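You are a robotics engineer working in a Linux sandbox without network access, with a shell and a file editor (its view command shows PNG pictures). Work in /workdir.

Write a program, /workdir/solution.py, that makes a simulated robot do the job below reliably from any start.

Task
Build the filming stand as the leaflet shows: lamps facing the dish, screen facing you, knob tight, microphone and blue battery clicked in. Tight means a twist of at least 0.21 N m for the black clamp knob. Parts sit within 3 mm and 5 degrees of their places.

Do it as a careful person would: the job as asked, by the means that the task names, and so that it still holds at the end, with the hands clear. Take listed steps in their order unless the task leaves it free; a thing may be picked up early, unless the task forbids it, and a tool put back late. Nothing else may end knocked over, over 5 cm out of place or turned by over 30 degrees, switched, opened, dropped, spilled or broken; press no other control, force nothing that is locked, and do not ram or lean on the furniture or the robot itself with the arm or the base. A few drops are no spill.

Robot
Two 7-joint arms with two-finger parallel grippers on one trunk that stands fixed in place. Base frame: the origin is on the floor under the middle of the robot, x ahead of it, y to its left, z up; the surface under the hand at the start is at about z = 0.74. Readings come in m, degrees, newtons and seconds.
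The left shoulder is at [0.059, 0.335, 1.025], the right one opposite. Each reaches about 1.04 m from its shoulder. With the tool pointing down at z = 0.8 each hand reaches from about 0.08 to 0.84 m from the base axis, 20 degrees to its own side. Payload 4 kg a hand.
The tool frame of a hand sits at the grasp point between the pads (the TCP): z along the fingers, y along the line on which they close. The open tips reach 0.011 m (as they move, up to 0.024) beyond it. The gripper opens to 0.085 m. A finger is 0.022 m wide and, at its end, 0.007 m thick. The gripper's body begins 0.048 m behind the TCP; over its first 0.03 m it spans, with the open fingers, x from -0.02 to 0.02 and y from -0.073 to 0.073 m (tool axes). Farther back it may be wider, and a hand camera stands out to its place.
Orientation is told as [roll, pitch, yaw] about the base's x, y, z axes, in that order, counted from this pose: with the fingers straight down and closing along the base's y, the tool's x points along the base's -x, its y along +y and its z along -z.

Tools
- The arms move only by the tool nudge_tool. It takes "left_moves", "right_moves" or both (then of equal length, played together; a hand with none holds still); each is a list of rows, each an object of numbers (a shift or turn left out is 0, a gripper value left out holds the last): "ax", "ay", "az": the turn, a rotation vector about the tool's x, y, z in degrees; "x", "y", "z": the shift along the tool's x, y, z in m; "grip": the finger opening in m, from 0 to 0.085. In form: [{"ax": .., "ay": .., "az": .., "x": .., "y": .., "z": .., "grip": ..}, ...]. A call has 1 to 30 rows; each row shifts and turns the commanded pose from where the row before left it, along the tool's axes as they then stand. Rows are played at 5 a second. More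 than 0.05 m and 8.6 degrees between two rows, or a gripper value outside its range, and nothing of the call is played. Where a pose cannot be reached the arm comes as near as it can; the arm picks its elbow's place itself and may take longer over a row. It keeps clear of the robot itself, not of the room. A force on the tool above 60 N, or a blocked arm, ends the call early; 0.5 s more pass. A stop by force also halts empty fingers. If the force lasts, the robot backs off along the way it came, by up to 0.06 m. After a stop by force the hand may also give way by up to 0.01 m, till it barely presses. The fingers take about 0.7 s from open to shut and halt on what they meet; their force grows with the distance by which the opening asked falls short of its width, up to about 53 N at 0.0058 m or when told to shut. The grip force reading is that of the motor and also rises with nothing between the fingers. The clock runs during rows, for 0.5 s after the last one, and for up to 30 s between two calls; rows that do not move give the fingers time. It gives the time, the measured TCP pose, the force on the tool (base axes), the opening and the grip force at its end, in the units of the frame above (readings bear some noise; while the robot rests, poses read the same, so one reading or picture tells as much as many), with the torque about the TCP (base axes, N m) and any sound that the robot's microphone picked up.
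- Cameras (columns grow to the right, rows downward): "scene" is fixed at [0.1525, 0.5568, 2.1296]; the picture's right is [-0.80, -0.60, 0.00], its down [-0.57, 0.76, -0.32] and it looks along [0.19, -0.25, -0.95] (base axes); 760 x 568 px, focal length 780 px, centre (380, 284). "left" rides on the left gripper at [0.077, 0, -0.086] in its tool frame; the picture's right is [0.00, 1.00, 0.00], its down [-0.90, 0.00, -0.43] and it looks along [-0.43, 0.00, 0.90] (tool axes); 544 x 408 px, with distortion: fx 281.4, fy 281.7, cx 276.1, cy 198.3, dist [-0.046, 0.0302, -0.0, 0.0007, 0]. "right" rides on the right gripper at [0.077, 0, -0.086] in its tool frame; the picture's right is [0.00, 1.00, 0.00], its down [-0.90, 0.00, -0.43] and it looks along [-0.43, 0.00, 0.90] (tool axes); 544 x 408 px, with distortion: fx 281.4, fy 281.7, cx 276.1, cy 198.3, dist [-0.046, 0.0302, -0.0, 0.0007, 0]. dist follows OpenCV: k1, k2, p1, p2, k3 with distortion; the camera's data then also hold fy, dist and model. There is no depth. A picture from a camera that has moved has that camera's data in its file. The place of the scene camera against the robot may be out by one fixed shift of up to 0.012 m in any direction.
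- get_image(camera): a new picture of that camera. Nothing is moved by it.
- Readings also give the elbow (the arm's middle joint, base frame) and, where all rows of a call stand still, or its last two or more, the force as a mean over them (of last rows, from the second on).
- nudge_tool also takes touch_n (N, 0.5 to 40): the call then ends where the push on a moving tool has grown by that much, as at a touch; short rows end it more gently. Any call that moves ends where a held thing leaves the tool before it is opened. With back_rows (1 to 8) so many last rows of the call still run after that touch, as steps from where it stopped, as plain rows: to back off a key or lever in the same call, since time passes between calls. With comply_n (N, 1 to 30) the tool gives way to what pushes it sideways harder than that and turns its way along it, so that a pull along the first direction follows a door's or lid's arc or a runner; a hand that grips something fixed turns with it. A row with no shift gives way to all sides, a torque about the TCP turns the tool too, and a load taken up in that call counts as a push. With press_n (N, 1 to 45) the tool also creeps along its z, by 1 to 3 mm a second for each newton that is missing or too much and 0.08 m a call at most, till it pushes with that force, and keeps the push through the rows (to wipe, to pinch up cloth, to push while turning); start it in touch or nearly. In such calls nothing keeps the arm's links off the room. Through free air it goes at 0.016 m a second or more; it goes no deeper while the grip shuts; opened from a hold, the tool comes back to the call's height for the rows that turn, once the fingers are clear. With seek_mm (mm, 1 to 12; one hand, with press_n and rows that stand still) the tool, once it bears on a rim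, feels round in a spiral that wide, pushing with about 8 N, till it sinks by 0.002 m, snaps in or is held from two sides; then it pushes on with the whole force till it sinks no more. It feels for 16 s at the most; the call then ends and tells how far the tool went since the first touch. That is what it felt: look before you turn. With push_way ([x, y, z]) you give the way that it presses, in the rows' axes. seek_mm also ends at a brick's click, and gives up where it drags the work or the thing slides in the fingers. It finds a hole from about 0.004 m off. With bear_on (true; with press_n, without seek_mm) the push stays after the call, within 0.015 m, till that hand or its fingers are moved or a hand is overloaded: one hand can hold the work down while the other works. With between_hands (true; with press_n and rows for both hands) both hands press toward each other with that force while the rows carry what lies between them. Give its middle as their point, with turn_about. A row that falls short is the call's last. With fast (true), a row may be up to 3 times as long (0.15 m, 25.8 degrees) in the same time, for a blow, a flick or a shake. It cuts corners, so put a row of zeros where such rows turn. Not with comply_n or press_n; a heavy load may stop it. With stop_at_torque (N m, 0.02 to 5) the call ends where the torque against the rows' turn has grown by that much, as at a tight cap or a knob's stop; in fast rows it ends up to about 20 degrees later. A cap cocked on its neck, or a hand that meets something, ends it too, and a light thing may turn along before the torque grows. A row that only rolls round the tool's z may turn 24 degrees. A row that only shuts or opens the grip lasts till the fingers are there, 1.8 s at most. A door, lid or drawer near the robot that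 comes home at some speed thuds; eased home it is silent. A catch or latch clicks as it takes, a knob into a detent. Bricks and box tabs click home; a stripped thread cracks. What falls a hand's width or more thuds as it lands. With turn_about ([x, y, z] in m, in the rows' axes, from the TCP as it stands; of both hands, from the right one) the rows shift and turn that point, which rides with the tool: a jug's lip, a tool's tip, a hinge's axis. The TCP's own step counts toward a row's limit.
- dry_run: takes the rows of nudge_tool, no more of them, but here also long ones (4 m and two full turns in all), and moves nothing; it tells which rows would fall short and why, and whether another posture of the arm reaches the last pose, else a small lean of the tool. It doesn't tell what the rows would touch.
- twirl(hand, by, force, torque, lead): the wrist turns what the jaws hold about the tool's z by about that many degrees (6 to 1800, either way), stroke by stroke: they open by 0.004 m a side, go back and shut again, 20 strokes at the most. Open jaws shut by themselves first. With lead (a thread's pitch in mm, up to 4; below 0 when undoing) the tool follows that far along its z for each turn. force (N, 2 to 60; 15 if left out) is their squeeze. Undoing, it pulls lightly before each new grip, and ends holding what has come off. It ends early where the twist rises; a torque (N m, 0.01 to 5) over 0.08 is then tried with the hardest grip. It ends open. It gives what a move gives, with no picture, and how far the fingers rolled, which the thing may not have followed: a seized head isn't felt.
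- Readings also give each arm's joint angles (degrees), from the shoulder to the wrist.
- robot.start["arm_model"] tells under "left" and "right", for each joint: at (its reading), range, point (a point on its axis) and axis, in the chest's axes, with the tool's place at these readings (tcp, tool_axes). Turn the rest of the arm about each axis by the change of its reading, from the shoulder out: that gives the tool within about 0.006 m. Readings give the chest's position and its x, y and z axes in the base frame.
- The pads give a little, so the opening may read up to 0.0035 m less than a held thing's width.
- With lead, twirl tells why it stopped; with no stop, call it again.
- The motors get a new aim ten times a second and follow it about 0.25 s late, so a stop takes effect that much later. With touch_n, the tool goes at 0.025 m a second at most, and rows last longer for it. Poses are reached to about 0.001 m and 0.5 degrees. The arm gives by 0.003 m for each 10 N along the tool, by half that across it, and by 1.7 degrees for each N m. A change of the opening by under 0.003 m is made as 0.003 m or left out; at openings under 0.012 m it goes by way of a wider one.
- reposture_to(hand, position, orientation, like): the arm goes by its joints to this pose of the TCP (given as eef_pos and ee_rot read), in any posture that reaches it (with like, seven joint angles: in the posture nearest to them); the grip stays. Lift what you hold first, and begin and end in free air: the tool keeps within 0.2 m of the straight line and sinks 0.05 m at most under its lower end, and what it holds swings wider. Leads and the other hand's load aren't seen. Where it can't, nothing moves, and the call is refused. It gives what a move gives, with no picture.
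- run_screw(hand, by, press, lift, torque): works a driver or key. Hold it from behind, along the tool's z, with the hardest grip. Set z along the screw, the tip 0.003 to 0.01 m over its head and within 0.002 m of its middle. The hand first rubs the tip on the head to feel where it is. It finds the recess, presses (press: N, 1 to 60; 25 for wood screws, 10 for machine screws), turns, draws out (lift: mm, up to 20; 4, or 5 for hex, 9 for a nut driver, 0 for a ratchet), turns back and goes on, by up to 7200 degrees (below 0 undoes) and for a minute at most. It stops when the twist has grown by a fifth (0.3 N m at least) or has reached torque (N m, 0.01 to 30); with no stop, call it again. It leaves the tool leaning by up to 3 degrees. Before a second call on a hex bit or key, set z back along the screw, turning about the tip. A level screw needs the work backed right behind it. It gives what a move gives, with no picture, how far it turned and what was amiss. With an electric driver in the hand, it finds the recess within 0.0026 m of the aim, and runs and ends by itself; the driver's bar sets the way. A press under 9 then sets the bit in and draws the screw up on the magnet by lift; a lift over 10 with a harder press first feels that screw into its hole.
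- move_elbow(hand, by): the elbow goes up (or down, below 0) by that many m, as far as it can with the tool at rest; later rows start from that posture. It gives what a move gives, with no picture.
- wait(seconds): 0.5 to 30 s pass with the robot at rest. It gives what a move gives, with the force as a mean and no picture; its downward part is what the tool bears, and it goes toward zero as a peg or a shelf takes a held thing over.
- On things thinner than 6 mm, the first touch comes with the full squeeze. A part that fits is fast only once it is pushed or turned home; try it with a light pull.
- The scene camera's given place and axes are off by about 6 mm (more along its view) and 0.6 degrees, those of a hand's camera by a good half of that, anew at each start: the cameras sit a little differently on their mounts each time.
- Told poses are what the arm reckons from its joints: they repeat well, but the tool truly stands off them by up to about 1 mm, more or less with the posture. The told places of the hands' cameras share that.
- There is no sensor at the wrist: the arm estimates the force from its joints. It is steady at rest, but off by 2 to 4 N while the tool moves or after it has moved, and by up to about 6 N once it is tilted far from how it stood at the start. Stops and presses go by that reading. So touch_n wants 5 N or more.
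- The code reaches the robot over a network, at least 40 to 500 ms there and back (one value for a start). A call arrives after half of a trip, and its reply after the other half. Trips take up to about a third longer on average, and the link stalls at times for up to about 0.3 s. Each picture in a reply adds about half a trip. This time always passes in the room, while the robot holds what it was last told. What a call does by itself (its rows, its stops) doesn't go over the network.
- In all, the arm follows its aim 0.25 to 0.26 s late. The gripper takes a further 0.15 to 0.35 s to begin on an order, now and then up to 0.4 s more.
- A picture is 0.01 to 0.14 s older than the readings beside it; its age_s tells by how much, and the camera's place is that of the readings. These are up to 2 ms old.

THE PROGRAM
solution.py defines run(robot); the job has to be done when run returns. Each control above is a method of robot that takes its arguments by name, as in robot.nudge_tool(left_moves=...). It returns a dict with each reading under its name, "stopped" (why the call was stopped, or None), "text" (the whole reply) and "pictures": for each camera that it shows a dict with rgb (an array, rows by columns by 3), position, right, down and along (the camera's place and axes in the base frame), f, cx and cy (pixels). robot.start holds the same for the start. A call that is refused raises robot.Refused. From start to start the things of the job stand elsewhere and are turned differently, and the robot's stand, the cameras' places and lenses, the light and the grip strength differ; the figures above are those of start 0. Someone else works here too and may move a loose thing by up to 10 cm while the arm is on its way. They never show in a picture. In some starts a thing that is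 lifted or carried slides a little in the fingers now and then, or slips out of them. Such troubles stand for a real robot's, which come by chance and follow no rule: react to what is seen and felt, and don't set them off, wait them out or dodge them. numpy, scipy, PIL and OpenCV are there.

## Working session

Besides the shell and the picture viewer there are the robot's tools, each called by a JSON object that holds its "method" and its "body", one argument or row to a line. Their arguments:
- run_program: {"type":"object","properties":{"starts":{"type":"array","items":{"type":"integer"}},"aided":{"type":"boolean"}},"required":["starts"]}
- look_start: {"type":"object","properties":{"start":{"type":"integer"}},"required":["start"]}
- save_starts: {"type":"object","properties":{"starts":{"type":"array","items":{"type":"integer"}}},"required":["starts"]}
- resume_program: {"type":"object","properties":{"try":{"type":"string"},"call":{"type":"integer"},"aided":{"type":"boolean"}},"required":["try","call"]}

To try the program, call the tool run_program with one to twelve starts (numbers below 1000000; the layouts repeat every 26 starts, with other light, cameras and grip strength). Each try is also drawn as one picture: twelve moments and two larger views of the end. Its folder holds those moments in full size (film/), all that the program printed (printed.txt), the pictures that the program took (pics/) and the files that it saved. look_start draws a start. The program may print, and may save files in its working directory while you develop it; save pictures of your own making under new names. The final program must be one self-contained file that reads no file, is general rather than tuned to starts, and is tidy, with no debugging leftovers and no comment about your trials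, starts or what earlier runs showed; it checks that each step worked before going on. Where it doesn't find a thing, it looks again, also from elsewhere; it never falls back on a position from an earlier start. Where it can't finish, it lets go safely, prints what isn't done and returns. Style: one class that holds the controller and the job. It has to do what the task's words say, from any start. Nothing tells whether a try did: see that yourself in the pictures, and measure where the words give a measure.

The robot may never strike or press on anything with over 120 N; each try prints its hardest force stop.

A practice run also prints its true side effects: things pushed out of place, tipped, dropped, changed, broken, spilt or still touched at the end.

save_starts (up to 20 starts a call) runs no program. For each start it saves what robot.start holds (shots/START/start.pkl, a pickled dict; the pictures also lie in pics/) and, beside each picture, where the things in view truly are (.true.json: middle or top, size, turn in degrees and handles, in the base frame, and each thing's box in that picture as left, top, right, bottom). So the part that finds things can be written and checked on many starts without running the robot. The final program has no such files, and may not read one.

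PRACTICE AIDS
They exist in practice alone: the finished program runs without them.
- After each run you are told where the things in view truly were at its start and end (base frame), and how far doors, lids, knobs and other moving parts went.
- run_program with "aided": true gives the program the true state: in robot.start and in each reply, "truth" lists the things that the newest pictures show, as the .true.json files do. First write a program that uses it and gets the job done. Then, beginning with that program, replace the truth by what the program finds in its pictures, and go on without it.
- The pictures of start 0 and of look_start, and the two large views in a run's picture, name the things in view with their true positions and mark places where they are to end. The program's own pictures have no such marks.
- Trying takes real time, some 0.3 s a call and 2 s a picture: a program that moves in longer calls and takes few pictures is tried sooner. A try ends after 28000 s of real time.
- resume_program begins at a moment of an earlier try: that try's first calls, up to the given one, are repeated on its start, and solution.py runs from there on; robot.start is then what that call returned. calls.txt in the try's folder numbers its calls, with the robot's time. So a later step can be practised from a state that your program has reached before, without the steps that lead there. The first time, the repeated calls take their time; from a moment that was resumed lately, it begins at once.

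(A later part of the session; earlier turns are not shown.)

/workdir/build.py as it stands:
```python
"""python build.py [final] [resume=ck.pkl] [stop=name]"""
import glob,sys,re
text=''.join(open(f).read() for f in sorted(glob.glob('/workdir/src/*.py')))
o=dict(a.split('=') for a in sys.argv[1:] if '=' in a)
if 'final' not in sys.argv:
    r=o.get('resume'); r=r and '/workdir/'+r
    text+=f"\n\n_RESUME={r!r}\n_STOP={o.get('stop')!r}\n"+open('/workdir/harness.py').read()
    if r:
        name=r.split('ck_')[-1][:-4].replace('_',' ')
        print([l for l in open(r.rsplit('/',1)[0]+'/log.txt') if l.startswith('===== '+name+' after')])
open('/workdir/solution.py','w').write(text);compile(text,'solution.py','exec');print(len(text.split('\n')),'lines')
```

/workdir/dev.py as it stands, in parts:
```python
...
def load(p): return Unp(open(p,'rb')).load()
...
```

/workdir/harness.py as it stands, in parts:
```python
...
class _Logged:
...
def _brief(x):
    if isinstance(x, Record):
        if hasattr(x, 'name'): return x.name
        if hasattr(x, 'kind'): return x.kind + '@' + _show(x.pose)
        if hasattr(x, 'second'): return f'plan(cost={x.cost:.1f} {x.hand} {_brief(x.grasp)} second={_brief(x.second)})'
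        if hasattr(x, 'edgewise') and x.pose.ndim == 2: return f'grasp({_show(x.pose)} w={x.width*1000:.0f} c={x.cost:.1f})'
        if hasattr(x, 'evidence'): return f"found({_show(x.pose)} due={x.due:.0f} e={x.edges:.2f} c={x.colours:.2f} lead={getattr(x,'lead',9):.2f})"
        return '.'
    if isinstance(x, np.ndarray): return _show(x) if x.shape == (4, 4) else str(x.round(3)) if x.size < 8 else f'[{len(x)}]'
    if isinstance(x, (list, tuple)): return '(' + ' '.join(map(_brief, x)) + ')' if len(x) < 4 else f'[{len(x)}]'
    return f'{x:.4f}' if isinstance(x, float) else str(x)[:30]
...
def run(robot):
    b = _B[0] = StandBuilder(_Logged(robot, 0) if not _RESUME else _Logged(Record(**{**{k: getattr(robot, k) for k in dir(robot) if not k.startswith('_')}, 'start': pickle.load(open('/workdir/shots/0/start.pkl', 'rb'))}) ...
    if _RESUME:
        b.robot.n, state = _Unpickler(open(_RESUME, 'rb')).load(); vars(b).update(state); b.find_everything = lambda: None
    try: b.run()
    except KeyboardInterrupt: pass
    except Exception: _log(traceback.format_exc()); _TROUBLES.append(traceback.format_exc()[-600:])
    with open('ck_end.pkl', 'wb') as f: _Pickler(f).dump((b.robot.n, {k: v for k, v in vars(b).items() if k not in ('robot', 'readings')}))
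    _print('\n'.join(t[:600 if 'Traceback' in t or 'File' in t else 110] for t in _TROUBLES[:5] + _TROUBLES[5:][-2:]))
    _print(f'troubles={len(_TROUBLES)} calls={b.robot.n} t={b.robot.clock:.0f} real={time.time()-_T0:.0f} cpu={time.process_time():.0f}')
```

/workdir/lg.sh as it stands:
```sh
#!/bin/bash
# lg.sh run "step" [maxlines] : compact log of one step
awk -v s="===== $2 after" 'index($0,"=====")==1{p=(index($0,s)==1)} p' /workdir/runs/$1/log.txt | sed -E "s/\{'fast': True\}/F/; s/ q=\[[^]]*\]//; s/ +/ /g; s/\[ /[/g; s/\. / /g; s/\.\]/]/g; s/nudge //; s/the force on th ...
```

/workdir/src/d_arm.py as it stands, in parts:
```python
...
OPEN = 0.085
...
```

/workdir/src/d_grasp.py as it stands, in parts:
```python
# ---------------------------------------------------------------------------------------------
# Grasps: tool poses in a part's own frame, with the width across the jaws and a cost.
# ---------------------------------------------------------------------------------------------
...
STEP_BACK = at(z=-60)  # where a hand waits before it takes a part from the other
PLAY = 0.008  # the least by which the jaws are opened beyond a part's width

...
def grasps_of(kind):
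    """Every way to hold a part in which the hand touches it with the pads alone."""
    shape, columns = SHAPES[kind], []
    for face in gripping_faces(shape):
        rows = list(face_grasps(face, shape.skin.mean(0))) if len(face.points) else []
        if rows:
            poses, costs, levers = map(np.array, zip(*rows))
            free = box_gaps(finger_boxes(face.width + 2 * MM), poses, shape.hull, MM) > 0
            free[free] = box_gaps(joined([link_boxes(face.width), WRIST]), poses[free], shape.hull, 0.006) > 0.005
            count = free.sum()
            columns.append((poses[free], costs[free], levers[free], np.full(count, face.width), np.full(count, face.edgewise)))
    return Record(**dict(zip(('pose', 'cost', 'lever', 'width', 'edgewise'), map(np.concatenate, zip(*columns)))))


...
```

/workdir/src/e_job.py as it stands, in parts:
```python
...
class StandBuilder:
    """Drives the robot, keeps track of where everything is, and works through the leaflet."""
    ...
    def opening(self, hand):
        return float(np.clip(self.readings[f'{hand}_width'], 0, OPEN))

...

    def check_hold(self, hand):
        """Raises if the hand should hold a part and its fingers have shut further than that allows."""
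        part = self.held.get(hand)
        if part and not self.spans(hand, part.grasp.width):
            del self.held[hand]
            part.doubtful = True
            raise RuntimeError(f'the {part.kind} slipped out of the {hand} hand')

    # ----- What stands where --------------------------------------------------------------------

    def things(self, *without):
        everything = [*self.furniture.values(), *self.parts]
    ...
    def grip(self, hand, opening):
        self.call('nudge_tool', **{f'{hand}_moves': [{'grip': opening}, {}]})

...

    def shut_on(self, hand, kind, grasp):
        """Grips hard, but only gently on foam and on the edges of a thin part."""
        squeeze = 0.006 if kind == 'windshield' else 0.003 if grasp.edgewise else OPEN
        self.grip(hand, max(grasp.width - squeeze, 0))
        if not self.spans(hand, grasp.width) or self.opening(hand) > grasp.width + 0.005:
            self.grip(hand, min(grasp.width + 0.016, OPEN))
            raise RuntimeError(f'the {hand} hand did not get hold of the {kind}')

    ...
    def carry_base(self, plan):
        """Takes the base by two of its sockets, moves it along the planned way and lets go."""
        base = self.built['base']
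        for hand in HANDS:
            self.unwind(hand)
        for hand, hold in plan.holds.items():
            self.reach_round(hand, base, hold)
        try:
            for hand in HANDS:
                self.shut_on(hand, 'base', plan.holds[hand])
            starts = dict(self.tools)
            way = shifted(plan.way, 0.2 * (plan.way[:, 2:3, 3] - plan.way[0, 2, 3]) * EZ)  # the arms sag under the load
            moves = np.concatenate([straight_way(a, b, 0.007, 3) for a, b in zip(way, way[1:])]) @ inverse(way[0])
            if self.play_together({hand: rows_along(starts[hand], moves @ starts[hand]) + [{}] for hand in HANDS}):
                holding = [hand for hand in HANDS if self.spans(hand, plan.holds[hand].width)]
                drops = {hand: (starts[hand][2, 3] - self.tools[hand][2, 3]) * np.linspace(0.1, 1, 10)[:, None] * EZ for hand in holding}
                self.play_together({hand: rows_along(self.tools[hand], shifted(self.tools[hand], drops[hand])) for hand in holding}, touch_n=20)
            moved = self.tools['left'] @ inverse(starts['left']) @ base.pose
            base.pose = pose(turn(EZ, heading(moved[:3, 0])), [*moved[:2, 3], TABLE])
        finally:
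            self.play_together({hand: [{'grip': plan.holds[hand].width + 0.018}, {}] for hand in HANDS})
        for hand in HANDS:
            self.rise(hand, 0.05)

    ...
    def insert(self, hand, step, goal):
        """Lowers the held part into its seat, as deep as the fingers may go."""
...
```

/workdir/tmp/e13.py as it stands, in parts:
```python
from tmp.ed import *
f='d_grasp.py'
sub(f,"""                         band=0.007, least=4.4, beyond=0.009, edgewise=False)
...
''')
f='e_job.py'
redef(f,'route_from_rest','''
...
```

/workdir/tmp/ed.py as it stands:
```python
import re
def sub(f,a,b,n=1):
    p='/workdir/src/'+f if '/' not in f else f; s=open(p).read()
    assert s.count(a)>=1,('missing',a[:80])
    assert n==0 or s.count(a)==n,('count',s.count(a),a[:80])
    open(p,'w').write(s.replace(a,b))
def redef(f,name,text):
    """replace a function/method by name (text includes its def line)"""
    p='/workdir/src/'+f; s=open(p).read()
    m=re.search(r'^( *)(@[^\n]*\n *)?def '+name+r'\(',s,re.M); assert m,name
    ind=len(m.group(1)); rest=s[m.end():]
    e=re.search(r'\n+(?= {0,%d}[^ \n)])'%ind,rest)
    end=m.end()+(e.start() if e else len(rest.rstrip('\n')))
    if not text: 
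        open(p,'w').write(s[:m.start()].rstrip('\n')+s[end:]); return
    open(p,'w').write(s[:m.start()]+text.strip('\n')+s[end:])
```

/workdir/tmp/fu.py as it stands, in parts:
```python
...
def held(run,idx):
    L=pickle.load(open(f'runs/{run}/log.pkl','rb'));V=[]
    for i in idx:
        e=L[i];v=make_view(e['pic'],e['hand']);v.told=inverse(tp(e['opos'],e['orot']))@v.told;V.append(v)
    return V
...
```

{"method": "resume_program", "body": {
  "try": "017_start82",
  "call": 515
}}

```text
start 82: the program crashed; ended at 1173 s after 0 calls; force stops 0; side effects: none; picture: runs/018_start82/film.png
truly, at the start (base frame, m): camera stand base middle [0.472, 0.0, 0.772], turned 2.0 degrees; small tasting dish middle [0.509, 0.181, 0.763], turned -3.0 degrees; white reflector card middle [0.568, 0.365, 0.79], turned -90.0 degrees; blue monitor middle [0.568, 0.21, 0.807], turned -90.0 degrees; white power bank middle [0.648, 0.175, 0.792], turned -90.0 degrees; square column middle [0.648, 0.395, 0.843], turned -90.0 degrees; red boom middle [0.667, 0.486, 0.756], turned -88.0 degrees; small black camera middle [0.613, -0.485, 0.773], turned -93.0 degrees; orange windshield middle [0.434, -0.378, 0.768], turned 104.0 degrees; lamp stalk middle [0.648, 0.31, 0.795], turned -90.0 degrees; grey lamp head middle [0.404, -0.221, 0.775], turned 32.0 degrees; yellow lamp battery middle [0.683, -0.34, 0.77], turned -163.0 degrees; lamp diffuser middle [0.639, -0.245, 0.781], turned -93.0 degrees; lamp stalk middle [0.648, 0.25, 0.795], turned -90.0 degrees; grey lamp head middle [0.451, -0.518, 0.77], turned -11.0 degrees; yellow lamp battery middle [0.407, -0.292, 0.77], turned 119.0 degrees
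truly, at the end (base frame, m): camera stand base middle [0.474, -0.024, 0.772], turned -90.0 degrees; small tasting dish middle [0.444, -0.024, 0.768], turned -49.0 degrees; white reflector card middle [0.498, -0.024, 0.795], turned -90.0 degrees; blue monitor middle [0.546, 0.055, 0.812], turned -90.0 degrees; white power bank middle [0.546, -0.102, 0.797], turned -90.0 degrees; square column middle [0.543, -0.023, 0.848], turned -90.0 degrees; red boom middle [0.51, -0.023, 0.917], turned -90.0 degrees; small black camera middle [0.442, -0.022, 0.929], turned -91.0 degrees; orange windshield middle [0.434, -0.378, 0.768], turned 104.0 degrees; lamp stalk middle [0.443, -0.123, 0.8], turned -89.0 degrees; grey lamp head middle [0.443, -0.12, 0.85], turned 180.0 degrees; yellow lamp battery middle [0.444, 0.078, 0.873], turned 180.0 degrees; lamp diffuser middle [0.444, 0.061, 0.86], turned 180.0 degrees; lamp stalk middle [0.444, 0.076, 0.8], turned -90.0 degrees; grey lamp head middle [0.444, 0.073, 0.85], turned 0.0 degrees; yellow lamp battery middle [0.443, -0.125, 0.873], turned 0.0 degrees
Traceback (most recent call last):
  File "solution.py", line 2769, in run
    with open('ck_end.pkl', 'wb') as f: _Pickler(f).dump((b.robot.n, {k: v for k, v in vars(b).items() if k not in ('robot', 'readings')}))
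                                        ~~~~~~~~~~~~~~~~^^^^^^^^^^^^^^^^^^^^^^^^^^^^^^^^^^^^^^^^^^^^^^^^^^^^^^^^^^^^^^^^^^^^^^^^^^^^^^^^^^^
AttributeError: Can't get local object 'run.<locals>.<lambda>'
```

```bash
cd /workdir && python - <<'E'
import sys; sys.path.insert(0,'tmp')
from ed import *
sub('/workdir/harness.py',"b.find_everything = lambda: None","StandBuilder.find_everything = lambda self: None; StandBuilder.place_base = (lambda self: None) if 'ck_base' not in _RESUME else StandBuilder.place_base")
E
python build.py resume=runs/017_start82/ck_windshield.pkl
```

```text
['===== windshield after call 515 t=1173 real=1533\n']
2772 lines
```

{"method": "resume_program", "body": {
  "try": "017_start82",
  "call": 515
}}

```text
start 82: the program ran to its end; ended at 1173 s after 0 calls; force stops 0; side effects: none; picture: runs/019_start82/film.png
truly, at the start (base frame, m): camera stand base middle [0.472, 0.0, 0.772], turned 2.0 degrees; small tasting dish middle [0.509, 0.181, 0.763], turned -3.0 degrees; white reflector card middle [0.568, 0.365, 0.79], turned -90.0 degrees; blue monitor middle [0.568, 0.21, 0.807], turned -90.0 degrees; white power bank middle [0.648, 0.175, 0.792], turned -90.0 degrees; square column middle [0.648, 0.395, 0.843], turned -90.0 degrees; red boom middle [0.667, 0.486, 0.756], turned -88.0 degrees; small black camera middle [0.613, -0.485, 0.773], turned -93.0 degrees; orange windshield middle [0.434, -0.378, 0.768], turned 104.0 degrees; lamp stalk middle [0.648, 0.31, 0.795], turned -90.0 degrees; grey lamp head middle [0.404, -0.221, 0.775], turned 32.0 degrees; yellow lamp battery middle [0.683, -0.34, 0.77], turned -163.0 degrees; lamp diffuser middle [0.639, -0.245, 0.781], turned -93.0 degrees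; lamp stalk middle [0.648, 0.25, 0.795], turned -90.0 degrees; grey lamp head middle [0.451, -0.518, 0.77], turned -11.0 degrees; yellow lamp battery middle [0.407, -0.292, 0.77], turned 119.0 degrees
truly, at the end (base frame, m): camera stand base middle [0.474, -0.024, 0.772], turned -90.0 degrees; small tasting dish middle [0.444, -0.024, 0.768], turned -49.0 degrees; white reflector card middle [0.498, -0.024, 0.795], turned -90.0 degrees; blue monitor middle [0.546, 0.055, 0.812], turned -90.0 degrees; white power bank middle [0.546, -0.102, 0.797], turned -90.0 degrees; square column middle [0.543, -0.023, 0.848], turned -90.0 degrees; red boom middle [0.51, -0.023, 0.917], turned -90.0 degrees; small black camera middle [0.442, -0.022, 0.929], turned -91.0 degrees; orange windshield middle [0.434, -0.378, 0.768], turned 104.0 degrees; grey lamp head middle [0.443, -0.12, 0.85], turned 180.0 degrees; yellow lamp battery middle [0.444, 0.078, 0.873], turned 180.0 degrees; lamp diffuser middle [0.444, 0.061, 0.86], turned 180.0 degrees; grey lamp head middle [0.444, 0.073, 0.85], turned 0.0 degrees; yellow lamp battery middle [0.443, -0.125, 0.873], turned 0.0 degrees; lamp diffuser middle [0.443, -0.108, 0.86], turned 180.0 degrees; black clamp knob middle [0.542, -0.023, 0.943], turned -98.0 degrees
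and: rows}, **options)
  File "solution.py", line 1763, in play_together
    stopped = self.call('nudge_tool', **{f'{hand}_moves': rows[hand][first:first + 30] for hand in rows}, **options)['stopped']
              ~~~~~~~~~^^^^^^^^^^^^^^^^^^^^^^^^^^^^^^^^^^^^^^^^^^^^^^^^^^^^^^^^^^^^^^^^^^^^^^^^^^^^^^^^^^^^^^^^^^^^^
  File "solution.py", line 1690, in call
    reply = getattr(self.robot, control)(**arguments)
  File "solution.py", line 2688, in call
    try: R = getattr(s.r, name)(**k)
             ~~~~~~~^^^^^^^^^^^
AttributeError: 'types.SimpleNamespace' object has no attribute 'nudge_tool'

troubles=1 calls=516 t=0 real=1 cpu=2
```

```bash
cd /workdir && python - <<'E'
import sys; sys.path.insert(0,'tmp')
from ed import *
s=open('harness.py').read()
i=s.index("    b = _B[0] = StandBuilder("); j=s.index("\n",i)
s=s[:i]+"""    logged = _Logged(robot, 0)
    if _RESUME: logged.start = pickle.load(open('/workdir/shots/0/start.pkl', 'rb'))
    b = _B[0] = StandBuilder(logged)"""+s[j:]
open('harness.py','w').write(s)
E
python build.py resume=runs/017_start82/ck_windshield.pkl; ls shots/0/start.pkl
```

```text
['===== windshield after call 515 t=1173 real=1533\n']
2774 lines
shots/0/start.pkl
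```

{"method": "resume_program", "body": {
  "try": "017_start82",
  "call": 515
}}

```text
start 82: the program ran to its end; ended at 1715 s after 354 calls; force stops 0; side effects: fr shield on the floor; picture: runs/020_start82/film.png
truly, at the start (base frame, m): camera stand base middle [0.472, 0.0, 0.772], turned 2.0 degrees; small tasting dish middle [0.509, 0.181, 0.763], turned -3.0 degrees; white reflector card middle [0.568, 0.365, 0.79], turned -90.0 degrees; blue monitor middle [0.568, 0.21, 0.807], turned -90.0 degrees; white power bank middle [0.648, 0.175, 0.792], turned -90.0 degrees; square column middle [0.648, 0.395, 0.843], turned -90.0 degrees; red boom middle [0.667, 0.486, 0.756], turned -88.0 degrees; small black camera middle [0.613, -0.485, 0.773], turned -93.0 degrees; orange windshield middle [0.434, -0.378, 0.768], turned 104.0 degrees; lamp stalk middle [0.648, 0.31, 0.795], turned -90.0 degrees; grey lamp head middle [0.404, -0.221, 0.775], turned 32.0 degrees; yellow lamp battery middle [0.683, -0.34, 0.77], turned -163.0 degrees; lamp diffuser middle [0.639, -0.245, 0.781], turned -93.0 degrees; lamp stalk middle [0.648, 0.25, 0.795], turned -90.0 degrees; grey lamp head middle [0.451, -0.518, 0.77], turned -11.0 degrees; yellow lamp battery middle [0.407, -0.292, 0.77], turned 119.0 degrees
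truly, at the end (base frame, m): camera stand base middle [0.474, -0.024, 0.772], turned -90.0 degrees; small tasting dish middle [0.444, -0.024, 0.768], turned -49.0 degrees; white reflector card middle [0.498, -0.024, 0.795], turned -90.0 degrees; blue monitor middle [0.546, 0.055, 0.812], turned -90.0 degrees; white power bank middle [0.546, -0.102, 0.797], turned -90.0 degrees; square column middle [0.543, -0.023, 0.848], turned -90.0 degrees; red boom middle [0.51, -0.023, 0.917], turned -90.0 degrees; small black camera middle [0.442, -0.022, 0.929], turned -91.0 degrees; orange windshield middle [0.147, -0.28, 0.016], turned 57.0 degrees; grey lamp head middle [0.443, -0.12, 0.85], turned 180.0 degrees; yellow lamp battery middle [0.444, 0.078, 0.873], turned 180.0 degrees; lamp diffuser middle [0.444, 0.061, 0.86], turned 180.0 degrees; lamp stalk middle [0.444, 0.076, 0.8], turned -90.0 degrees; grey lamp head middle [0.444, 0.073, 0.85], turned 0.0 degrees; yellow lamp battery middle [0.443, -0.125, 0.873], turned 0.0 degrees; lamp diffuser middle [0.443, -0.108, 0.86], turned 180.0 degrees
windshield: the right hand did not get hold of the windshield
windshield: the right hand did not get hold of the windshield
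windshield: the right hand did not get hold of the windshield
windshield: the windshield slipped out of the right hand
windshield: the windshield is nowhere to be seen
gave up on the windshield
Not done: windshield, blue battery
troubles=9 calls=869 t=1715 real=448 cpu=36
```

```bash
cd /workdir && sed -i 's/ s\/ g=\[0-9\]+\/\/;//' lg.sh && W=200 ./lg.sh 020_start82 'windshield' 200 | grep -vE "move_|F p=.* w=8[45]" | head -70
```

```text
===== windshield after call 515 real=0
> plan_transfer windshield@[433.8 -378.3 750 ][0 0 18.3]
< plan_transfer cpu=1.4 plan(cost=0.9 right grasp([0 0 24.7][180 0 180] w=32 c=0.5) second=None)
> reach_round right windshield@[433.8 -378.3 750 ][0 0 -90.1] grasp([0 0 24.7][180 0 180] w=32 c=0.5)
 ~ 0517_001_reach_round_windshield d=[0.3 0.1 0 ][0 0 0.1] due=226 e=0.65 c=0.93
 #518 r n=3 p=[433.8 -378.9 805 ] r=[0 0 -90] F=[1.1 0.8 -1 ] w=54.0 g=0 
 #519 r n=8 {t8} p=[433.4 -378.2 774.8] r=[0 0 -90] F=[1 0.5 0.6] w=54.0 g=0 
#520 r n=2 p=[433.5 -378.2 774.9] r=[0 0 -90] F=[1 0.5 0.6] w=27.2 g=2 
#521 r n=2 p=[433.5 -378.2 774.9] r=[0 0 -90] F=[1 0.4 0.7] w=47.6 g=0 
!! windshield: the right hand did not get hold of the windshield
> free_hand left
> free_hand right
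 #522 r n=3 p=[433.1 -378 820 ] r=[0 0 -90] F=[1.4 0.9 -2.1] w=47.6 g=0 
> find_again windshield@[434 -378.6 750 ][0 0 -90.3]
 #523 r n=2 p=[433.3 -378.1 819.9] r=[0 0 -90] F=[1.4 0.9 -2.1] w=85.2 g=0 
 > find_in windshield@[434 -378.6 750 ][0 0 -90.3] [4] [0.33 0.58] [0.63 0.18]
 < find_in cpu=0.7 found([433.8 -378.1 750 ][0 0 17.7] due=483 e=0.76 c=0.87 lead=0.75)
> plan_transfer windshield@[433.8 -378.2 750 ][0 0 -88.3]
< plan_transfer cpu=1.2 plan(cost=1.6 right grasp([0 0 24.7][180 0 180] w=32 c=0.5) second=None)
> reach_round right windshield@[433.8 -378.2 750 ][0 0 72.9] grasp([0 0 24.7][180 0 180] w=32 c=0.5)
 ~ 0534_002_reach_round_windshield d=[0.6 0.3 0 ][0 0 0] due=226 e=0.65 c=0.91
 #535 r n=3 p=[433.7 -378 804.7] r=[0 0 73] F=[0.4 0.2 0.5] w=54.3 g=0 
 #536 r n=8 {t8} p=[434.6 -377.2 775.1] r=[0 0 73] F=[0.6 0.8 0.6] w=54.3 g=0 
#537 r n=2 p=[434.5 -377.2 775.6] r=[0 0 73] F=[0.1 0.8 0.4] w=26.8 g=3 STOP stopped in row 2 (right hand): the held thing left the tool; the commanded pose is now the measured one 
#538 r n=2 p=[434.5 -377.2 775.6] r=[0 0 73] F=[0.2 0.7 0.8] w=48.4 g=0 
!! windshield: the right hand did not get hold of the windshield
> free_hand left
> free_hand right
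 #539 r n=3 p=[434 -377 821.1] r=[0 0 73] F=[0.5 0.6 0.3] w=48.4 g=0 
> find_again windshield@[433.7 -377.5 750 ][0 0 73]
 #540 r n=2 p=[434 -377.1 821 ] r=[0 0 73] F=[0.4 0.7 0.2] w=85.2 g=0 
 > find_in windshield@[433.7 -377.5 750 ][0 0 73] [4] [0.33 0.58] [0.63 0.18]
 < find_in cpu=0.6 found([434.1 -378.6 750 ][0 0 1.9] due=485 e=0.78 c=0.88 lead=0.57)
> plan_transfer windshield@[434.1 -378.6 750 ][0 0 72]
< plan_transfer cpu=1.2 plan(cost=2.3 right grasp([0 0 24.7][180 0 180] w=32 c=0.5) second=None)
> reach_round right windshield@[434.1 -378.6 750 ][0 0 145.6] grasp([0 0 24.7][180 0 180] w=32 c=0.5)
 ~ 0552_003_reach_round_windshield d=[0.4 0.1 0 ][0 0 0.1] due=226 e=0.70 c=0.60
 #553 r n=3 p=[433.9 -377.8 804.8] r=[0 0 146] F=[0.8 0.1 0.7] w=54.3 g=0 
 #554 r n=8 {t8} p=[434 -377.4 774.2] r=[0 0 145] F=[1.1 1.3 0.4] w=54.3 g=0 
#555 r n=2 p=[434 -377.5 774.4] r=[0 0 145] F=[1 1.3 0 ] w=26.8 g=3 STOP stopped in row 2 (right hand): the held thing left the tool; the commanded pose is now the measured one 
#556 r n=2 p=[434 -377.5 774.4] r=[0 0 145] F=[1 1.2 0.1] w=48.4 g=0 
!! windshield: the right hand did not get hold of the windshield
> free_hand left
> free_hand right
 #557 r n=3 p=[433.8 -377.3 819.3] r=[0 0 145] F=[0.7 0 -1.3] w=48.4 g=0 
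> find_again windshield@[433.8 -378.2 750 ][0 0 145.6]
 #558 r n=2 p=[433.9 -377.3 819.2] r=[0 0 145] F=[0.7 0 -1.3] w=85.2 g=0 
 > find_in windshield@[433.8 -378.2 750 ][0 0 145.6] [4] [0.33 0.58] [0.63 0.18]
 < find_in cpu=0.6 found([434.4 -378.1 750 ][0 0 14.5] due=486 e=0.76 c=0.80 lead=0.72)
> plan_transfer windshield@[434.4 -378.1 750 ][0 0 145.8]
< plan_transfer cpu=1.3 plan(cost=3.0 right grasp([0 0 24.7][180 0 90] w=32 c=0.5) second=None)
> reach_round right windshield@[434.4 -378.1 750 ][0 0 27.4] grasp([0 0 24.7][180 0 90] w=32 c=0.5)
 ~ 0570_004_reach_round_windshield d=[0.1 0.1 0 ][0 0 0.1] due=225 e=0.69 c=0.93
 #571 r n=3 p=[434.2 -378.4 805.1] r=[0 0 -63] F=[1.2 0.2 -1.4] w=54.3 g=0 
 #572 r n=8 {t8} p=[433.5 -378.1 774.1] r=[0 0 -63] F=[0.8 0 0.8] w=54.3 g=0 
#573 r n=2 p=[433.6 -378.1 774.6] r=[0 0 -63] F=[0.7 0 1.2] w=26.8 g=3 STOP stopped in row 2 (right hand): the held thing left the tool; the commanded pose is now the measured one 
#574 r n=4 p=[433.4 -378.3 804.6] r=[0 0 -63] F=[1.4 0.2 -1.2] w=26.8 g=3 
> insert right windshield [590 -23.4 953.3][0.5 0.4 44.5]
 > unwind right
 #575 r n=11 p=[410 -556.4 1069.6] r=[0 0 -90] F=[0.1 0.6 0.8] w=26.8 g=2 
!! windshield: the windshield slipped out of the right hand
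> free_hand left
> free_hand right
 #576 r n=4 p=[409.6 -556.2 1120.1] r=[0 0 -90] F=[1 0.5 -1.2] w=26.8 g=3 
> find_again windshield@[410 -556.6 1045 ][0.3 0 0.3]
 #577 r n=2 p=[409.6 -556.2 1120.2] r=[0 0 -90] F=[1 0.6 -1.2] w=84.8 g=0 heard: thud, thud
 > find_in windshield@[410 -556.6 1045 ][0.3 0 0.3] [4] [0.33 0.7 ] [0.61 0.36]
 > find_parts (windshield@None) [14]
 > find_in windshield@None [14] [0.33 0.7 ] [0.86 0.62] <function is_certain at 0x7fd0
 > find_in windshield@None [14] [0.33 0.7 ] [0.86 0.62] <function is_plausible at 0x7f
```

```bash
cd /workdir && grep -n "spans(" src/*.py | cut -c1-190; python - <<'E'
import sys; sys.path.insert(0,'tmp')
from ed import *
redef('e_job.py','spans','''
    def spans(self, hand, grasp):
        """Whether the fingers squeeze and stand as they do in this grasp."""
        least = 0 if grasp.shut else max(0.3 * grasp.width, grasp.width - 0.007)
        return self.opening(hand) > least and self.readings[f'{hand}_grasp_force'] > 1.5
''')
redef('e_job.py','check_hold','''
    def check_hold(self, hand):
        """Raises if the hand should hold a part and its fingers have shut further than that allows."""
        part = self.held.get(hand)
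        if part and not self.spans(hand, part.grasp):
            part.doubtful, part.grasp.width = True, max(self.opening(hand), 0.005)
            if self.spans(hand, part.grasp):
                raise RuntimeError(f'the {part.kind} has turned in the {hand} hand')
            del self.held[hand]
            raise RuntimeError(f'the {part.kind} slipped out of the {hand} hand')
''')
redef('e_job.py','shut_on','''
    def shut_on(self, hand, kind, grasp):
        self.grip(hand, grasp.shut)
        if not self.spans(hand, grasp) or self.opening(hand) > grasp.width + 0.005:
            self.grip(hand, min(grasp.width + 0.016, OPEN))
            raise RuntimeError(f'the {hand} hand did not get hold of the {kind}')
''')
sub('e_job.py',"self.spans(hand, plan.holds[hand].width)","self.spans(hand, plan.holds[hand])")
sub('d_grasp.py',"""            count = free.sum()
            columns.append((poses[free], costs[free], levers[free], np.full(count, face.width), np.full(count, face.edgewise)))
    return Record(**dict(zip(('pose', 'cost', 'lever', 'width', 'edgewise'), map(np.concatenate, zip(*columns)))))""",
"""            shut = face.width - 0.01 if kind == FOAM else face.width - 0.003 if face.edgewise else 0.0
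            columns.append((poses[free], costs[free], levers[free], np.full(free.sum(), face.width), np.full(free.sum(), shut)))
    return Record(**dict(zip(('pose', 'cost', 'lever', 'width', 'shut'), map(np.concatenate, zip(*columns)))))""")
sub('d_grasp.py',"# Grasps: tool poses in a part's own frame, with the width across the jaws and a cost.","# Grasps: tool poses in a part's own frame, with the width across the jaws, how far to shut them and a cost.")
sub('d_grasp.py',"PLAY = 0.008","FOAM = 'windshield'  # gripped gently, as are the edges of thin parts\nPLAY = 0.008")
sub('/workdir/harness.py',"hasattr(x, 'edgewise')","hasattr(x, 'shut')")
E
grep -n edgewise dev.py tmp/*.py | head; python build.py resume=runs/017_start82/ck_windshield.pkl
```

```text
src/e_job.py:102:    def spans(self, hand, width):
src/e_job.py:109:        if part and not self.spans(hand, part.grasp.width):
src/e_job.py:555:        if not self.spans(hand, grasp.width) or self.opening(hand) > grasp.width + 0.005:
src/e_job.py:735:                holding = [hand for hand in HANDS if self.spans(hand, plan.holds[hand].width)]
tmp/e13.py:3:sub(f,"""                         band=0.007, least=4.4, beyond=0.009, edgewise=False)
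tmp/e13.py:4:""","""                         band=0.009, least=4.4, beyond=0.009, edgewise=False)
tmp/e13.py:8:                         band=0.006, least=6, beyond=0.007, edgewise=True)
tmp/e5.py:4:sub('d_grasp.py',"band=0.010, beyond=0.003, edgewise","band=0.010, least=2.8, beyond=0.003, edgewise")
tmp/e5.py:5:sub('d_grasp.py',"band=0.007, beyond=0.009, edgewise","band=0.007, least=4.4, beyond=0.009, edgewise")
tmp/p1.py:161:        self.grip(hand, max(grasp.width - 0.003, 0) if grasp.edgewise else 0)
tmp/sim.py:48:        s.notes.append(f"{plan.hand[0]}{'>' if plan.second else ''}{plan.cost:.0f}{' EDGE' if g.edgewise else ''}");return super().fetch(part,plan)
['===== windshield after call 515 t=1173 real=1533\n']
2776 lines
```

{"method": "resume_program", "body": {
  "try": "017_start82",
  "call": 515
}}

```text
start 82: the program ran to its end; ended at 1368 s after 88 calls; force stops 0; side effects: none; picture: runs/021_start82/film.png
truly, at the start (base frame, m): camera stand base middle [0.472, 0.0, 0.772], turned 2.0 degrees; small tasting dish middle [0.509, 0.181, 0.763], turned -3.0 degrees; white reflector card middle [0.568, 0.365, 0.79], turned -90.0 degrees; blue monitor middle [0.568, 0.21, 0.807], turned -90.0 degrees; white power bank middle [0.648, 0.175, 0.792], turned -90.0 degrees; square column middle [0.648, 0.395, 0.843], turned -90.0 degrees; red boom middle [0.667, 0.486, 0.756], turned -88.0 degrees; small black camera middle [0.613, -0.485, 0.773], turned -93.0 degrees; orange windshield middle [0.434, -0.378, 0.768], turned 104.0 degrees; lamp stalk middle [0.648, 0.31, 0.795], turned -90.0 degrees; grey lamp head middle [0.404, -0.221, 0.775], turned 32.0 degrees; yellow lamp battery middle [0.683, -0.34, 0.77], turned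 -163.0 degrees; lamp diffuser middle [0.639, -0.245, 0.781], turned -93.0 degrees; lamp stalk middle [0.648, 0.25, 0.795], turned -90.0 degrees; grey lamp head middle [0.451, -0.518, 0.77], turned -11.0 degrees; yellow lamp battery middle [0.407, -0.292, 0.77], turned 119.0 degrees
truly, at the end (base frame, m): camera stand base middle [0.474, -0.024, 0.772], turned -90.0 degrees; small tasting dish middle [0.444, -0.023, 0.768], turned -49.0 degrees; white reflector card middle [0.498, -0.024, 0.795], turned -90.0 degrees; blue monitor middle [0.546, 0.055, 0.812], turned -90.0 degrees; white power bank middle [0.546, -0.102, 0.797], turned -90.0 degrees; square column middle [0.543, -0.024, 0.848], turned -90.0 degrees; red boom middle [0.51, -0.024, 0.917], turned -90.0 degrees; small black camera middle [0.442, -0.023, 0.929], turned -91.0 degrees; orange windshield middle [0.588, -0.024, 0.973], turned 148.0 degrees; grey lamp head middle [0.443, -0.12, 0.85], turned 180.0 degrees; yellow lamp battery middle [0.444, 0.078, 0.873], turned 180.0 degrees; lamp diffuser middle [0.444, 0.061, 0.86], turned 180.0 degrees; grey lamp head middle [0.444, 0.073, 0.85], turned 0.0 degrees; yellow lamp battery middle [0.443, -0.125, 0.873], turned 0.0 degrees; lamp diffuser middle [0.443, -0.108, 0.86], turned 180.0 degrees; black clamp knob middle [0.542, -0.024, 0.943], turned -98.0 degrees
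blue battery: the blue battery is not home
The filming stand is built.
troubles=2 calls=603 t=1368 real=280 cpu=8
```

```bash
cd /workdir && W=200 ./lg.sh 021_start82 'windshield' 200 | grep -vE "move_|F p=.* w=8[45]" | head -60;  W=200 ./lg.sh 021_start82 'blue battery' 200 | grep -vE "move_|F p=.* w=8[45]" | head -110
```

```text
===== windshield after call 515 real=0
> plan_transfer windshield@[433.8 -378.3 750 ][0 0 18.3]
< plan_transfer cpu=1.4 plan(cost=0.9 right grasp([0 0 24.7][180 0 180] w=32 c=0.5) second=None)
> reach_round right windshield@[433.8 -378.3 750 ][0 0 -90.1] grasp([0 0 24.7][180 0 180] w=32 c=0.5)
 ~ 0517_001_reach_round_windshield d=[0.4 0.1 0 ][0 0 0.1] due=227 e=0.65 c=0.93
 #518 r n=3 p=[434 -378.5 804.9] r=[0 0 -90] F=[1.4 0.3 -1 ] w=54.0 g=0 
 #519 r n=8 {t8} p=[434.1 -377.5 774 ] r=[0 0 -90] F=[1 0.2 -1.4] w=54.0 g=0 
#520 r n=2 p=[434.1 -377.5 774.5] r=[0 0 -90] F=[1 0.2 0.6] w=24.1 g=6 
#521 r n=4 p=[433.8 -377.7 804.8] r=[0 0 -90] F=[1.5 1 -1.2] w=24.1 g=7 
> insert right windshield [590 -23.4 953.3][0.4 0.5 -45.5]
 #522 r n=16 p=[599.8 -34.3 1020.4] r=[0 0 -46] F=[2.1 -1.3 0.8] w=24.1 g=7 
 ~ 0523_002_see_stand_base d=[0.2 0 0 ][0 0 0] due=632 e=0.43 c=0.72
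 ~ 0523_003_see_stand_microphone d=[0.3 0.7 0 ][0.1 0.3 0 ] due=215 e=0.52 c=0.76
 ~ 0523_004_see_held_windshield d=[0.1 0 0.1][0 0 0] due=125 e=0.32 c=0.74
 #524 r n=2 p=[588.3 -22.3 1020 ] r=[0 -1 -46] F=[0.3 0.1 0.1] w=24.1 g=7 
 #525 r n=3 {t8} p=[588.6 -22 1009.6] r=[0 0 -46] F=[0.7 0.2 -1.4] w=24.1 g=7 
 ~ 0526_005_see_stand_base d=[0.3 0 0 ][0 0 0.1] due=654 e=0.46 c=0.78
 ~ 0526_006_see_stand_microphone d=[0.2 0.3 0 ][0.2 0 0 ] due=121 e=0.64 c=0.65
 > look_across right windshield
 ~ 0530_007_look_across_microphone d=[0 0.5 0 ][0 0 0] due=114 e=0.73 c=0.83
 < look_across cpu=0.2 (.)
 ~ 0530_008_see_held_windshield d=[0.8 0 0.6][0 0.3 0 ] due=174 e=0.47 c=0.69
 #531 r n=2 p=[587.3 -21.2 1007.7] r=[0 0 -46] F=[0.5 1 0.9] w=24.1 g=8 
 > press_in right windshield [587.7 -21.2 978.5][179.9 0.8 134.5] [0.01 0.01 1 ] 0.0000
 #532 r n=8 {t6} p=[587.9 -21.2 999.8] r=[0 -1 -46] F=[1.5 0.3 -1.7] w=31.2 g=35 STOP stopped in row 4 (right hand): touch; the commanded pose now lies on the row's line, as far along as t 
 #533 r n=1 {'press_n': 10, 'seek_mm': 3, 'push_way': [0.0, 0.0, 1.0]} p=[587.3 -22.8 978.5] r=[0 -1 -46] F=[3 0.4 6.6] w=32.0 g=46 the right tool went since the first touch: [0.0011, 0.0018, 0.0001]
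 < press_in cpu=0.0 True
#534 r n=2 p=[587.2 -22.9 978.5] r=[0 -1 -46] F=[1.4 0.4 -1.5] w=48.4 g=0 
#535 r n=3 p=[586 -22.4 1017.4] r=[0 -1 -46] F=[0.9 1.9 -1.5] w=48.4 g=0 
#536 r n=2 p=[587.4 -22.8 1023.9] r=[0 -1 -46] F=[0.8 0.3 -1.7] w=48.4 g=0 
> see_seated right windshield@[589 -24.2 953.3][0.5 0.4 -46.2] windshield
 #537 r n=2 p=[587.4 -22.8 1023.7] r=[0 -1 -46] F=[0.8 0.2 -1.7] w=85.2 g=0 
 ~ 0538_009_see_stand_base d=[0.3 0.2 0 ][0 0 0] due=619 e=0.44 c=0.78
 ~ 0538_010_see_stand_microphone d=[0.7 0.3 0 ][0 0 0] due=23 e=0.34 c=0.00
 ~ 0538_011_seated_windshield d=[0.7 0.4 0.1][0.6 0.5 0 ] due=211 e=0.60 c=0.65
< see_seated cpu=0.2 0.0001
===== blue battery after call 538 real=82
> plan_transfer blue battery@[475.9 -259.3 755 ][90 0 -1.4]
 > plan_passing blue battery@[475.9 -259.3 755 ][90 0 -1.4]  [1] [8]   .
 < plan_passing cpu=0.9 plan(cost=6.6 right grasp([0 20.7 7 ][90 90 0] w=24 c=1.2) second=grasp([0 0 52.4][180 0 180] w=10 c=1.3))
< plan_transfer cpu=1.3 plan(cost=6.6 right grasp([0 20.7 7 ][90 90 0] w=24 c=1.2) second=grasp([0 0 52.4][180 0 180] w=10 c=1.3))
> reach_round right blue battery@[475.9 -259.3 755 ][90 0 -1.4] grasp([0 20.7 7 ][90 90 0] w=24 c=1.2)
 ~ 0540_012_reach_round_bluebattery d=[0 0 0.1][0 0 0] due=191 e=0.70 c=0.95
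 #541 r n=3 p=[476 -266.2 805.4] r=[0 0 -91] F=[0.7 0.4 0.9] w=46.4 g=0 
 #542 r n=8 {t8} p=[476.4 -266.7 775.8] r=[0 0 -91] F=[1.2 0.6 0.9] w=46.4 g=0 
#543 r n=2 p=[476.4 -266.7 776.1] r=[0 0 -91] F=[1.7 1 -1.2] w=24.1 g=46 
#544 r n=4 p=[476.3 -266.7 806 ] r=[0 0 -91] F=[0.1 1.1 -1.5] w=24.1 g=46 
> pass_over right plan(cost=6.6 right grasp([0 20.7 7 ][90 90 0] w=24 c=1.2) second=grasp([0 0 52.4][180 0 180] w=10 c=1.3))
 #545 r n=30 p=[501.7 158.7 978.7] r=[-16 -42 108] F=[0.6 1.8 0 ] w=24.1 g=46 
 #546 r n=2 p=[501.2 158.9 978.7] r=[-16 -42 108] F=[1.6 1.9 0.8] w=24.1 g=45 
 ~ 0547_013_see_held_bluebattery d=[0 0.8 0.3][3 0 0] due=226 e=0.59 c=0.54
 ~ 0550_014_see_held_bluebattery d=[0 0.4 0.3][0.6 0 0 ] due=283 e=0.61 c=0.66
 ~ 0550_015_pass_over_bluebattery d=[0 0.2 0 ][0.2 0.1 0 ] due=78 e=0.49 c=0.91
 #551 l n=3 p=[478.9 251.1 1030 ] r=[49 12 -172] F=[0.8 0.5 1.2] w=24.1 g=0 
 #552 l n=15 {t8} p=[492.4 206.2 992 ] r=[50 11 -173] F=[0.1 1.9 4.2] w=24.1 g=0 
 #553 l n=2 p=[492.5 206.4 991.9] r=[50 11 -173] F=[0.3 1.9 4.6] w=10.0 g=45 
 #554 r n=2 p=[501.6 159.4 978 ] r=[-16 -42 108] F=[1.6 0.5 0.9] w=37.6 g=0 
 #555 r n=6 p=[497.9 117.4 1021.6] r=[-16 -42 108] F=[1.6 1.7 -2.9] w=37.6 g=0 
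 #556 r n=13 F p=[408.4 -555.8 1071.4] r=[0 0 -90] F=[0.2 0.7 -2.5] w=37.6 g=0 
> insert left blue battery [442.1 -22.9 926.7][0.4 0 -90.5]
 #558 l n=17 p=[441.4 -53.4 1015.2] r=[1 0 -90] F=[1.6 0.7 1.4] w=10.0 g=45 
 ~ 0559_016_see_stand_base d=[0.1 0 0 ][0 0 0] due=858 e=0.66 c=0.91
 ~ 0559_017_see_stand_camera d=[1.1 0 0.1][0 0.2 0.3] due=549 e=0.65 c=0.85
 ~ 0559_018_see_held_bluebattery d=[0.1 0.1 0.4][0.1 0.9 0 ] due=115 e=0.43 c=0.66
 #560 l n=3 p=[441.8 -25.1 1014.6] r=[0 1 -90] F=[0.3 -1.5 1.6] w=10.0 g=46 
 #561 l n=2 {t8} p=[441.8 -24.9 1007.3] r=[0 1 -90] F=[1.5 -2.9 2.3] w=10.0 g=46 
 ~ 0562_019_see_stand_base d=[0.3 0.1 0 ][0 0 0] due=998 e=0.69 c=0.90
 ~ 0562_020_see_stand_camera d=[0.1 0 0.1][0.1 0.1 0.1] due=313 e=0.72 c=0.84
 > look_across left blue battery
 #563 r n=2 p=[408.4 -555.1 1071.4] r=[0 0 -90] F=[0.5 1.5 -1.6] w=85.2 g=0 
 > unwind right
 #567 r n=2 p=[322.2 -14.8 1100.1] r=[25 -40 -45] F=[1.4 1.2 0.1] w=85.2 g=0 
 #568 repos r n=0 {'position': [0.41, 0.56, 1.07], 'orientation': [0, 0, -90], 'like': [-22, 9, 0, 88, 0, 83, 118]} p=[409.7 -555.8 1069.9] r=[0 0 -90] F=[0.7 0.3 -1.5] w=85.2 g=0 
 ~ 0569_021_look_across_camera d=[1 6.4 0.1][0 0 0.1] due=276 e=0.49 c=0.87
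 < look_across cpu=0.4 (.)
 ~ 0569_022_see_held_bluebattery d=[0.9 0.2 -1.8][0.1 0.3 0.1] due=242 e=0.57 c=0.86
 #570 l n=2 p=[441.8 -25.2 1005.2] r=[1 2 -91] F=[1.1 -1.3 1.9] w=10.0 g=46 
 > press_in left blue battery [441.9 -25 980.6][179.4 -1.5 89.5] [0.01 0 1 ] 0.0000
 #571 l n=7 {t6} p=[441.3 -24.9 998.5] r=[1 2 -91] F=[2.8 -1.6 0.8] w=10.0 g=46 STOP stopped in row 4 (left hand): touch; the commanded pose now lies on the row's line, as far along as th 
 #572 l n=1 {'press_n': 10, 'seek_mm': 3, 'push_way': [0.02, 0.0, 1.0]} p=[440.6 -23.1 995.8] r=[1 1 -90] F=[1.3 -3.2 8.8] w=10.0 g=45 the left tool went since the first touch: [0.0008, 0.0021, 0.0023
 #573 l n=5 {t11} p=[440.9 -23 992.2] r=[1 2 -91] F=[5 -2 4.1] w=10.0 g=46 STOP stopped in row 5 (left hand): touch; the commanded pose now lies on the row's line, as far along as th 
 #574 l n=6 p=[440.5 -22.7 992 ] r=[1 1 -91] F=[3.8 -1.8 9.3] w=10.0 g=46 
 #575 l n=6 p=[440.3 -22.6 991.5] r=[1 1 -91] F=[1.5 -1.1 17.5] w=10.0 g=46 
 #576 l n=6 p=[440 -23.2 991 ] r=[1 1 -91] F=[0.1 0.5 25.2] w=10.0 g=46 
 #577 l n=6 p=[439.8 -23.7 990.2] r=[1 1 -91] F=[-1.9 0.8 31.6] w=10.0 g=46 
 #578 l n=6 p=[440 -23.9 988.9] r=[1 1 -91] F=[-5.2 0 37.9] w=10.0 g=46 
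 #579 l n=5 p=[439.7 -23.8 984.8] r=[1 1 -91] F=[-6.1 0.4 36.9] w=10.0 g=46 heard: snap
 #580 l n=9 p=[440.1 -23.4 985.3] r=[1 1 -91] F=[-1.3 -2.1 21.5] w=10.0 g=46 
 < press_in cpu=0.1 True
#581 l n=2 p=[440.8 -23 986.3] r=[1 1 -91] F=[0.8 0.6 2.1] w=31.6 g=0 
#582 l n=3 p=[440.4 -21.9 1013.8] r=[0 2 -91] F=[1.1 0.5 0.5] w=31.6 g=0 
#583 l n=2 p=[441.4 -23 1025.6] r=[1 0 -91] F=[1.4 0.3 0.2] w=31.6 g=0 
> see_seated left blue battery@[440.8 -23.6 931.6][0.9 0.6 -91.2] blue battery
 #584 l n=2 p=[441.4 -23 1025.7] r=[1 0 -91] F=[1.5 0.5 0.2] w=85.2 g=0 
 ~ 0585_023_see_stand_base d=[0.2 0.2 0 ][0 0 0] due=939 e=0.67 c=0.86
 ~ 0585_024_see_stand_camera d=[0.3 0.4 0 ][0.2 0.4 0.2] due=368 e=0.71 c=0.90
 ~ 0585_025_seated_bluebattery d=[0.2 0.1 5.9][0.4 -2.6 0.2] due=80 e=0.75 c=0.97
< see_seated cpu=0.2 0.0059
> push_home blue battery@[441.9 -24.3 932.9][0.3 -1.9 -90.8] blue battery
 #586 l n=2 p=[441.4 -23 1025.8] r=[1 0 -91] F=[1.5 0.4 0.2] w=0.0 g=37 
 #587 l n=3 F p=[441.3 -23.2 1016.5] r=[0 0 -91] F=[1 0.9 1.6] w=0.0 g=37 
 #588 l n=2 p=[441.3 -23.3 1000.9] r=[0 0 -91] F=[1.1 0.3 1.2] w=0.0 g=37 
 #589 l n=6 {t10} p=[441 -23.3 992.1] r=[0 0 -91] F=[0 -1.8 2.4] w=0.0 g=37 STOP stopped in row 6 (left hand): touch; the commanded pose now lies on the row's line, as far along as th 
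 #590 l n=4 p=[442.5 -23 992.2] r=[0 0 -91] F=[1 -2.6 1.2] w=0.0 g=37 
 #591 l n=5 p=[442.2 -23.1 1036.7] r=[0 0 -91] F=[1.8 -3 0.5] w=0.0 g=36 
< push_home cpu=0.1 (left 0.0070)
> see_seated left blue battery@[441.9 -24.3 932.9][0.3 -1.9 -90.8] blue battery
 #592 l n=2 p=[442.1 -23.1 1036.5] r=[0 0 -91] F=[1.7 -3.2 0.6] w=84.8 g=0 
 ~ 0593_026_see_stand_base d=[0 0.1 0 ][0 0 0] due=919 e=0.66 c=0.88
 ~ 0593_027_see_stand_camera d=[0.1 0.4 0 ][0 0.4 0.1] due=340 e=0.71 c=0.86
 ~ 0593_028_seated_bluebattery d=[0.1 0.2 5.8][0.6 -2.7 0.1] due=75 e=0.72 c=0.97
< see_seated cpu=0.2 0.0058
!! blue battery: the blue battery is not home
> free_hand left
> free_hand right
> push_home blue battery@[442.4 -24.4 932.7][0.1 -1.6 -90.5] blue battery
 #594 l n=2 p=[442.1 -23.1 1036.5] r=[0 0 -91] F=[1.6 -3 0.4] w=0.0 g=33 
 #595 l n=3 F p=[442.4 -23.3 1015.8] r=[0 0 -90] F=[0.5 -1.7 0.7] w=0.0 g=32 
 #596 l n=2 p=[442.5 -23.7 1000.5] r=[0 0 -91] F=[0.6 0.7 0.3] w=0.0 g=33 
 #597 l n=6 {t10} p=[441.9 -23.4 992 ] r=[0 0 -91] F=[0 0.8 3.4] w=0.0 g=33 STOP stopped in row 5 (left hand): touch; the commanded pose now lies on the row's line, as far along as th 
 #598 l n=4 p=[442 -23.5 992.1] r=[0 0 -91] F=[0.3 -1.1 3 ] w=0.0 g=33 
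 #599 l n=5 p=[442.2 -23.4 1037.1] r=[0 0 -91] F=[0.7 -1.2 0.2] w=0.0 g=33 
< push_home cpu=0.0 (left 0.0069)
> see_seated left blue battery@[442.4 -24.4 932.7][0.1 -1.6 -90.5] blue battery
 #600 l n=2 p=[442.1 -23.5 1036.9] r=[0 0 -91] F=[1 -1.2 0.3] w=84.8 g=0 
 ~ 0601_029_see_stand_base d=[0 0 0][0 0 0] due=920 e=0.67 c=0.89
 ~ 0601_030_see_stand_camera d=[0 0 0.1][0 0.8 0.2] due=353 e=0.69 c=0.86
 ~ 0601_031_seated_bluebattery d=[0.4 0.6 0.2][-2.3 2.9 0.1] due=73 e=0.56 c=0.96
< see_seated cpu=0.2 0.0002
> free_hand left
> free_hand right
!! The filming stand is built.
```

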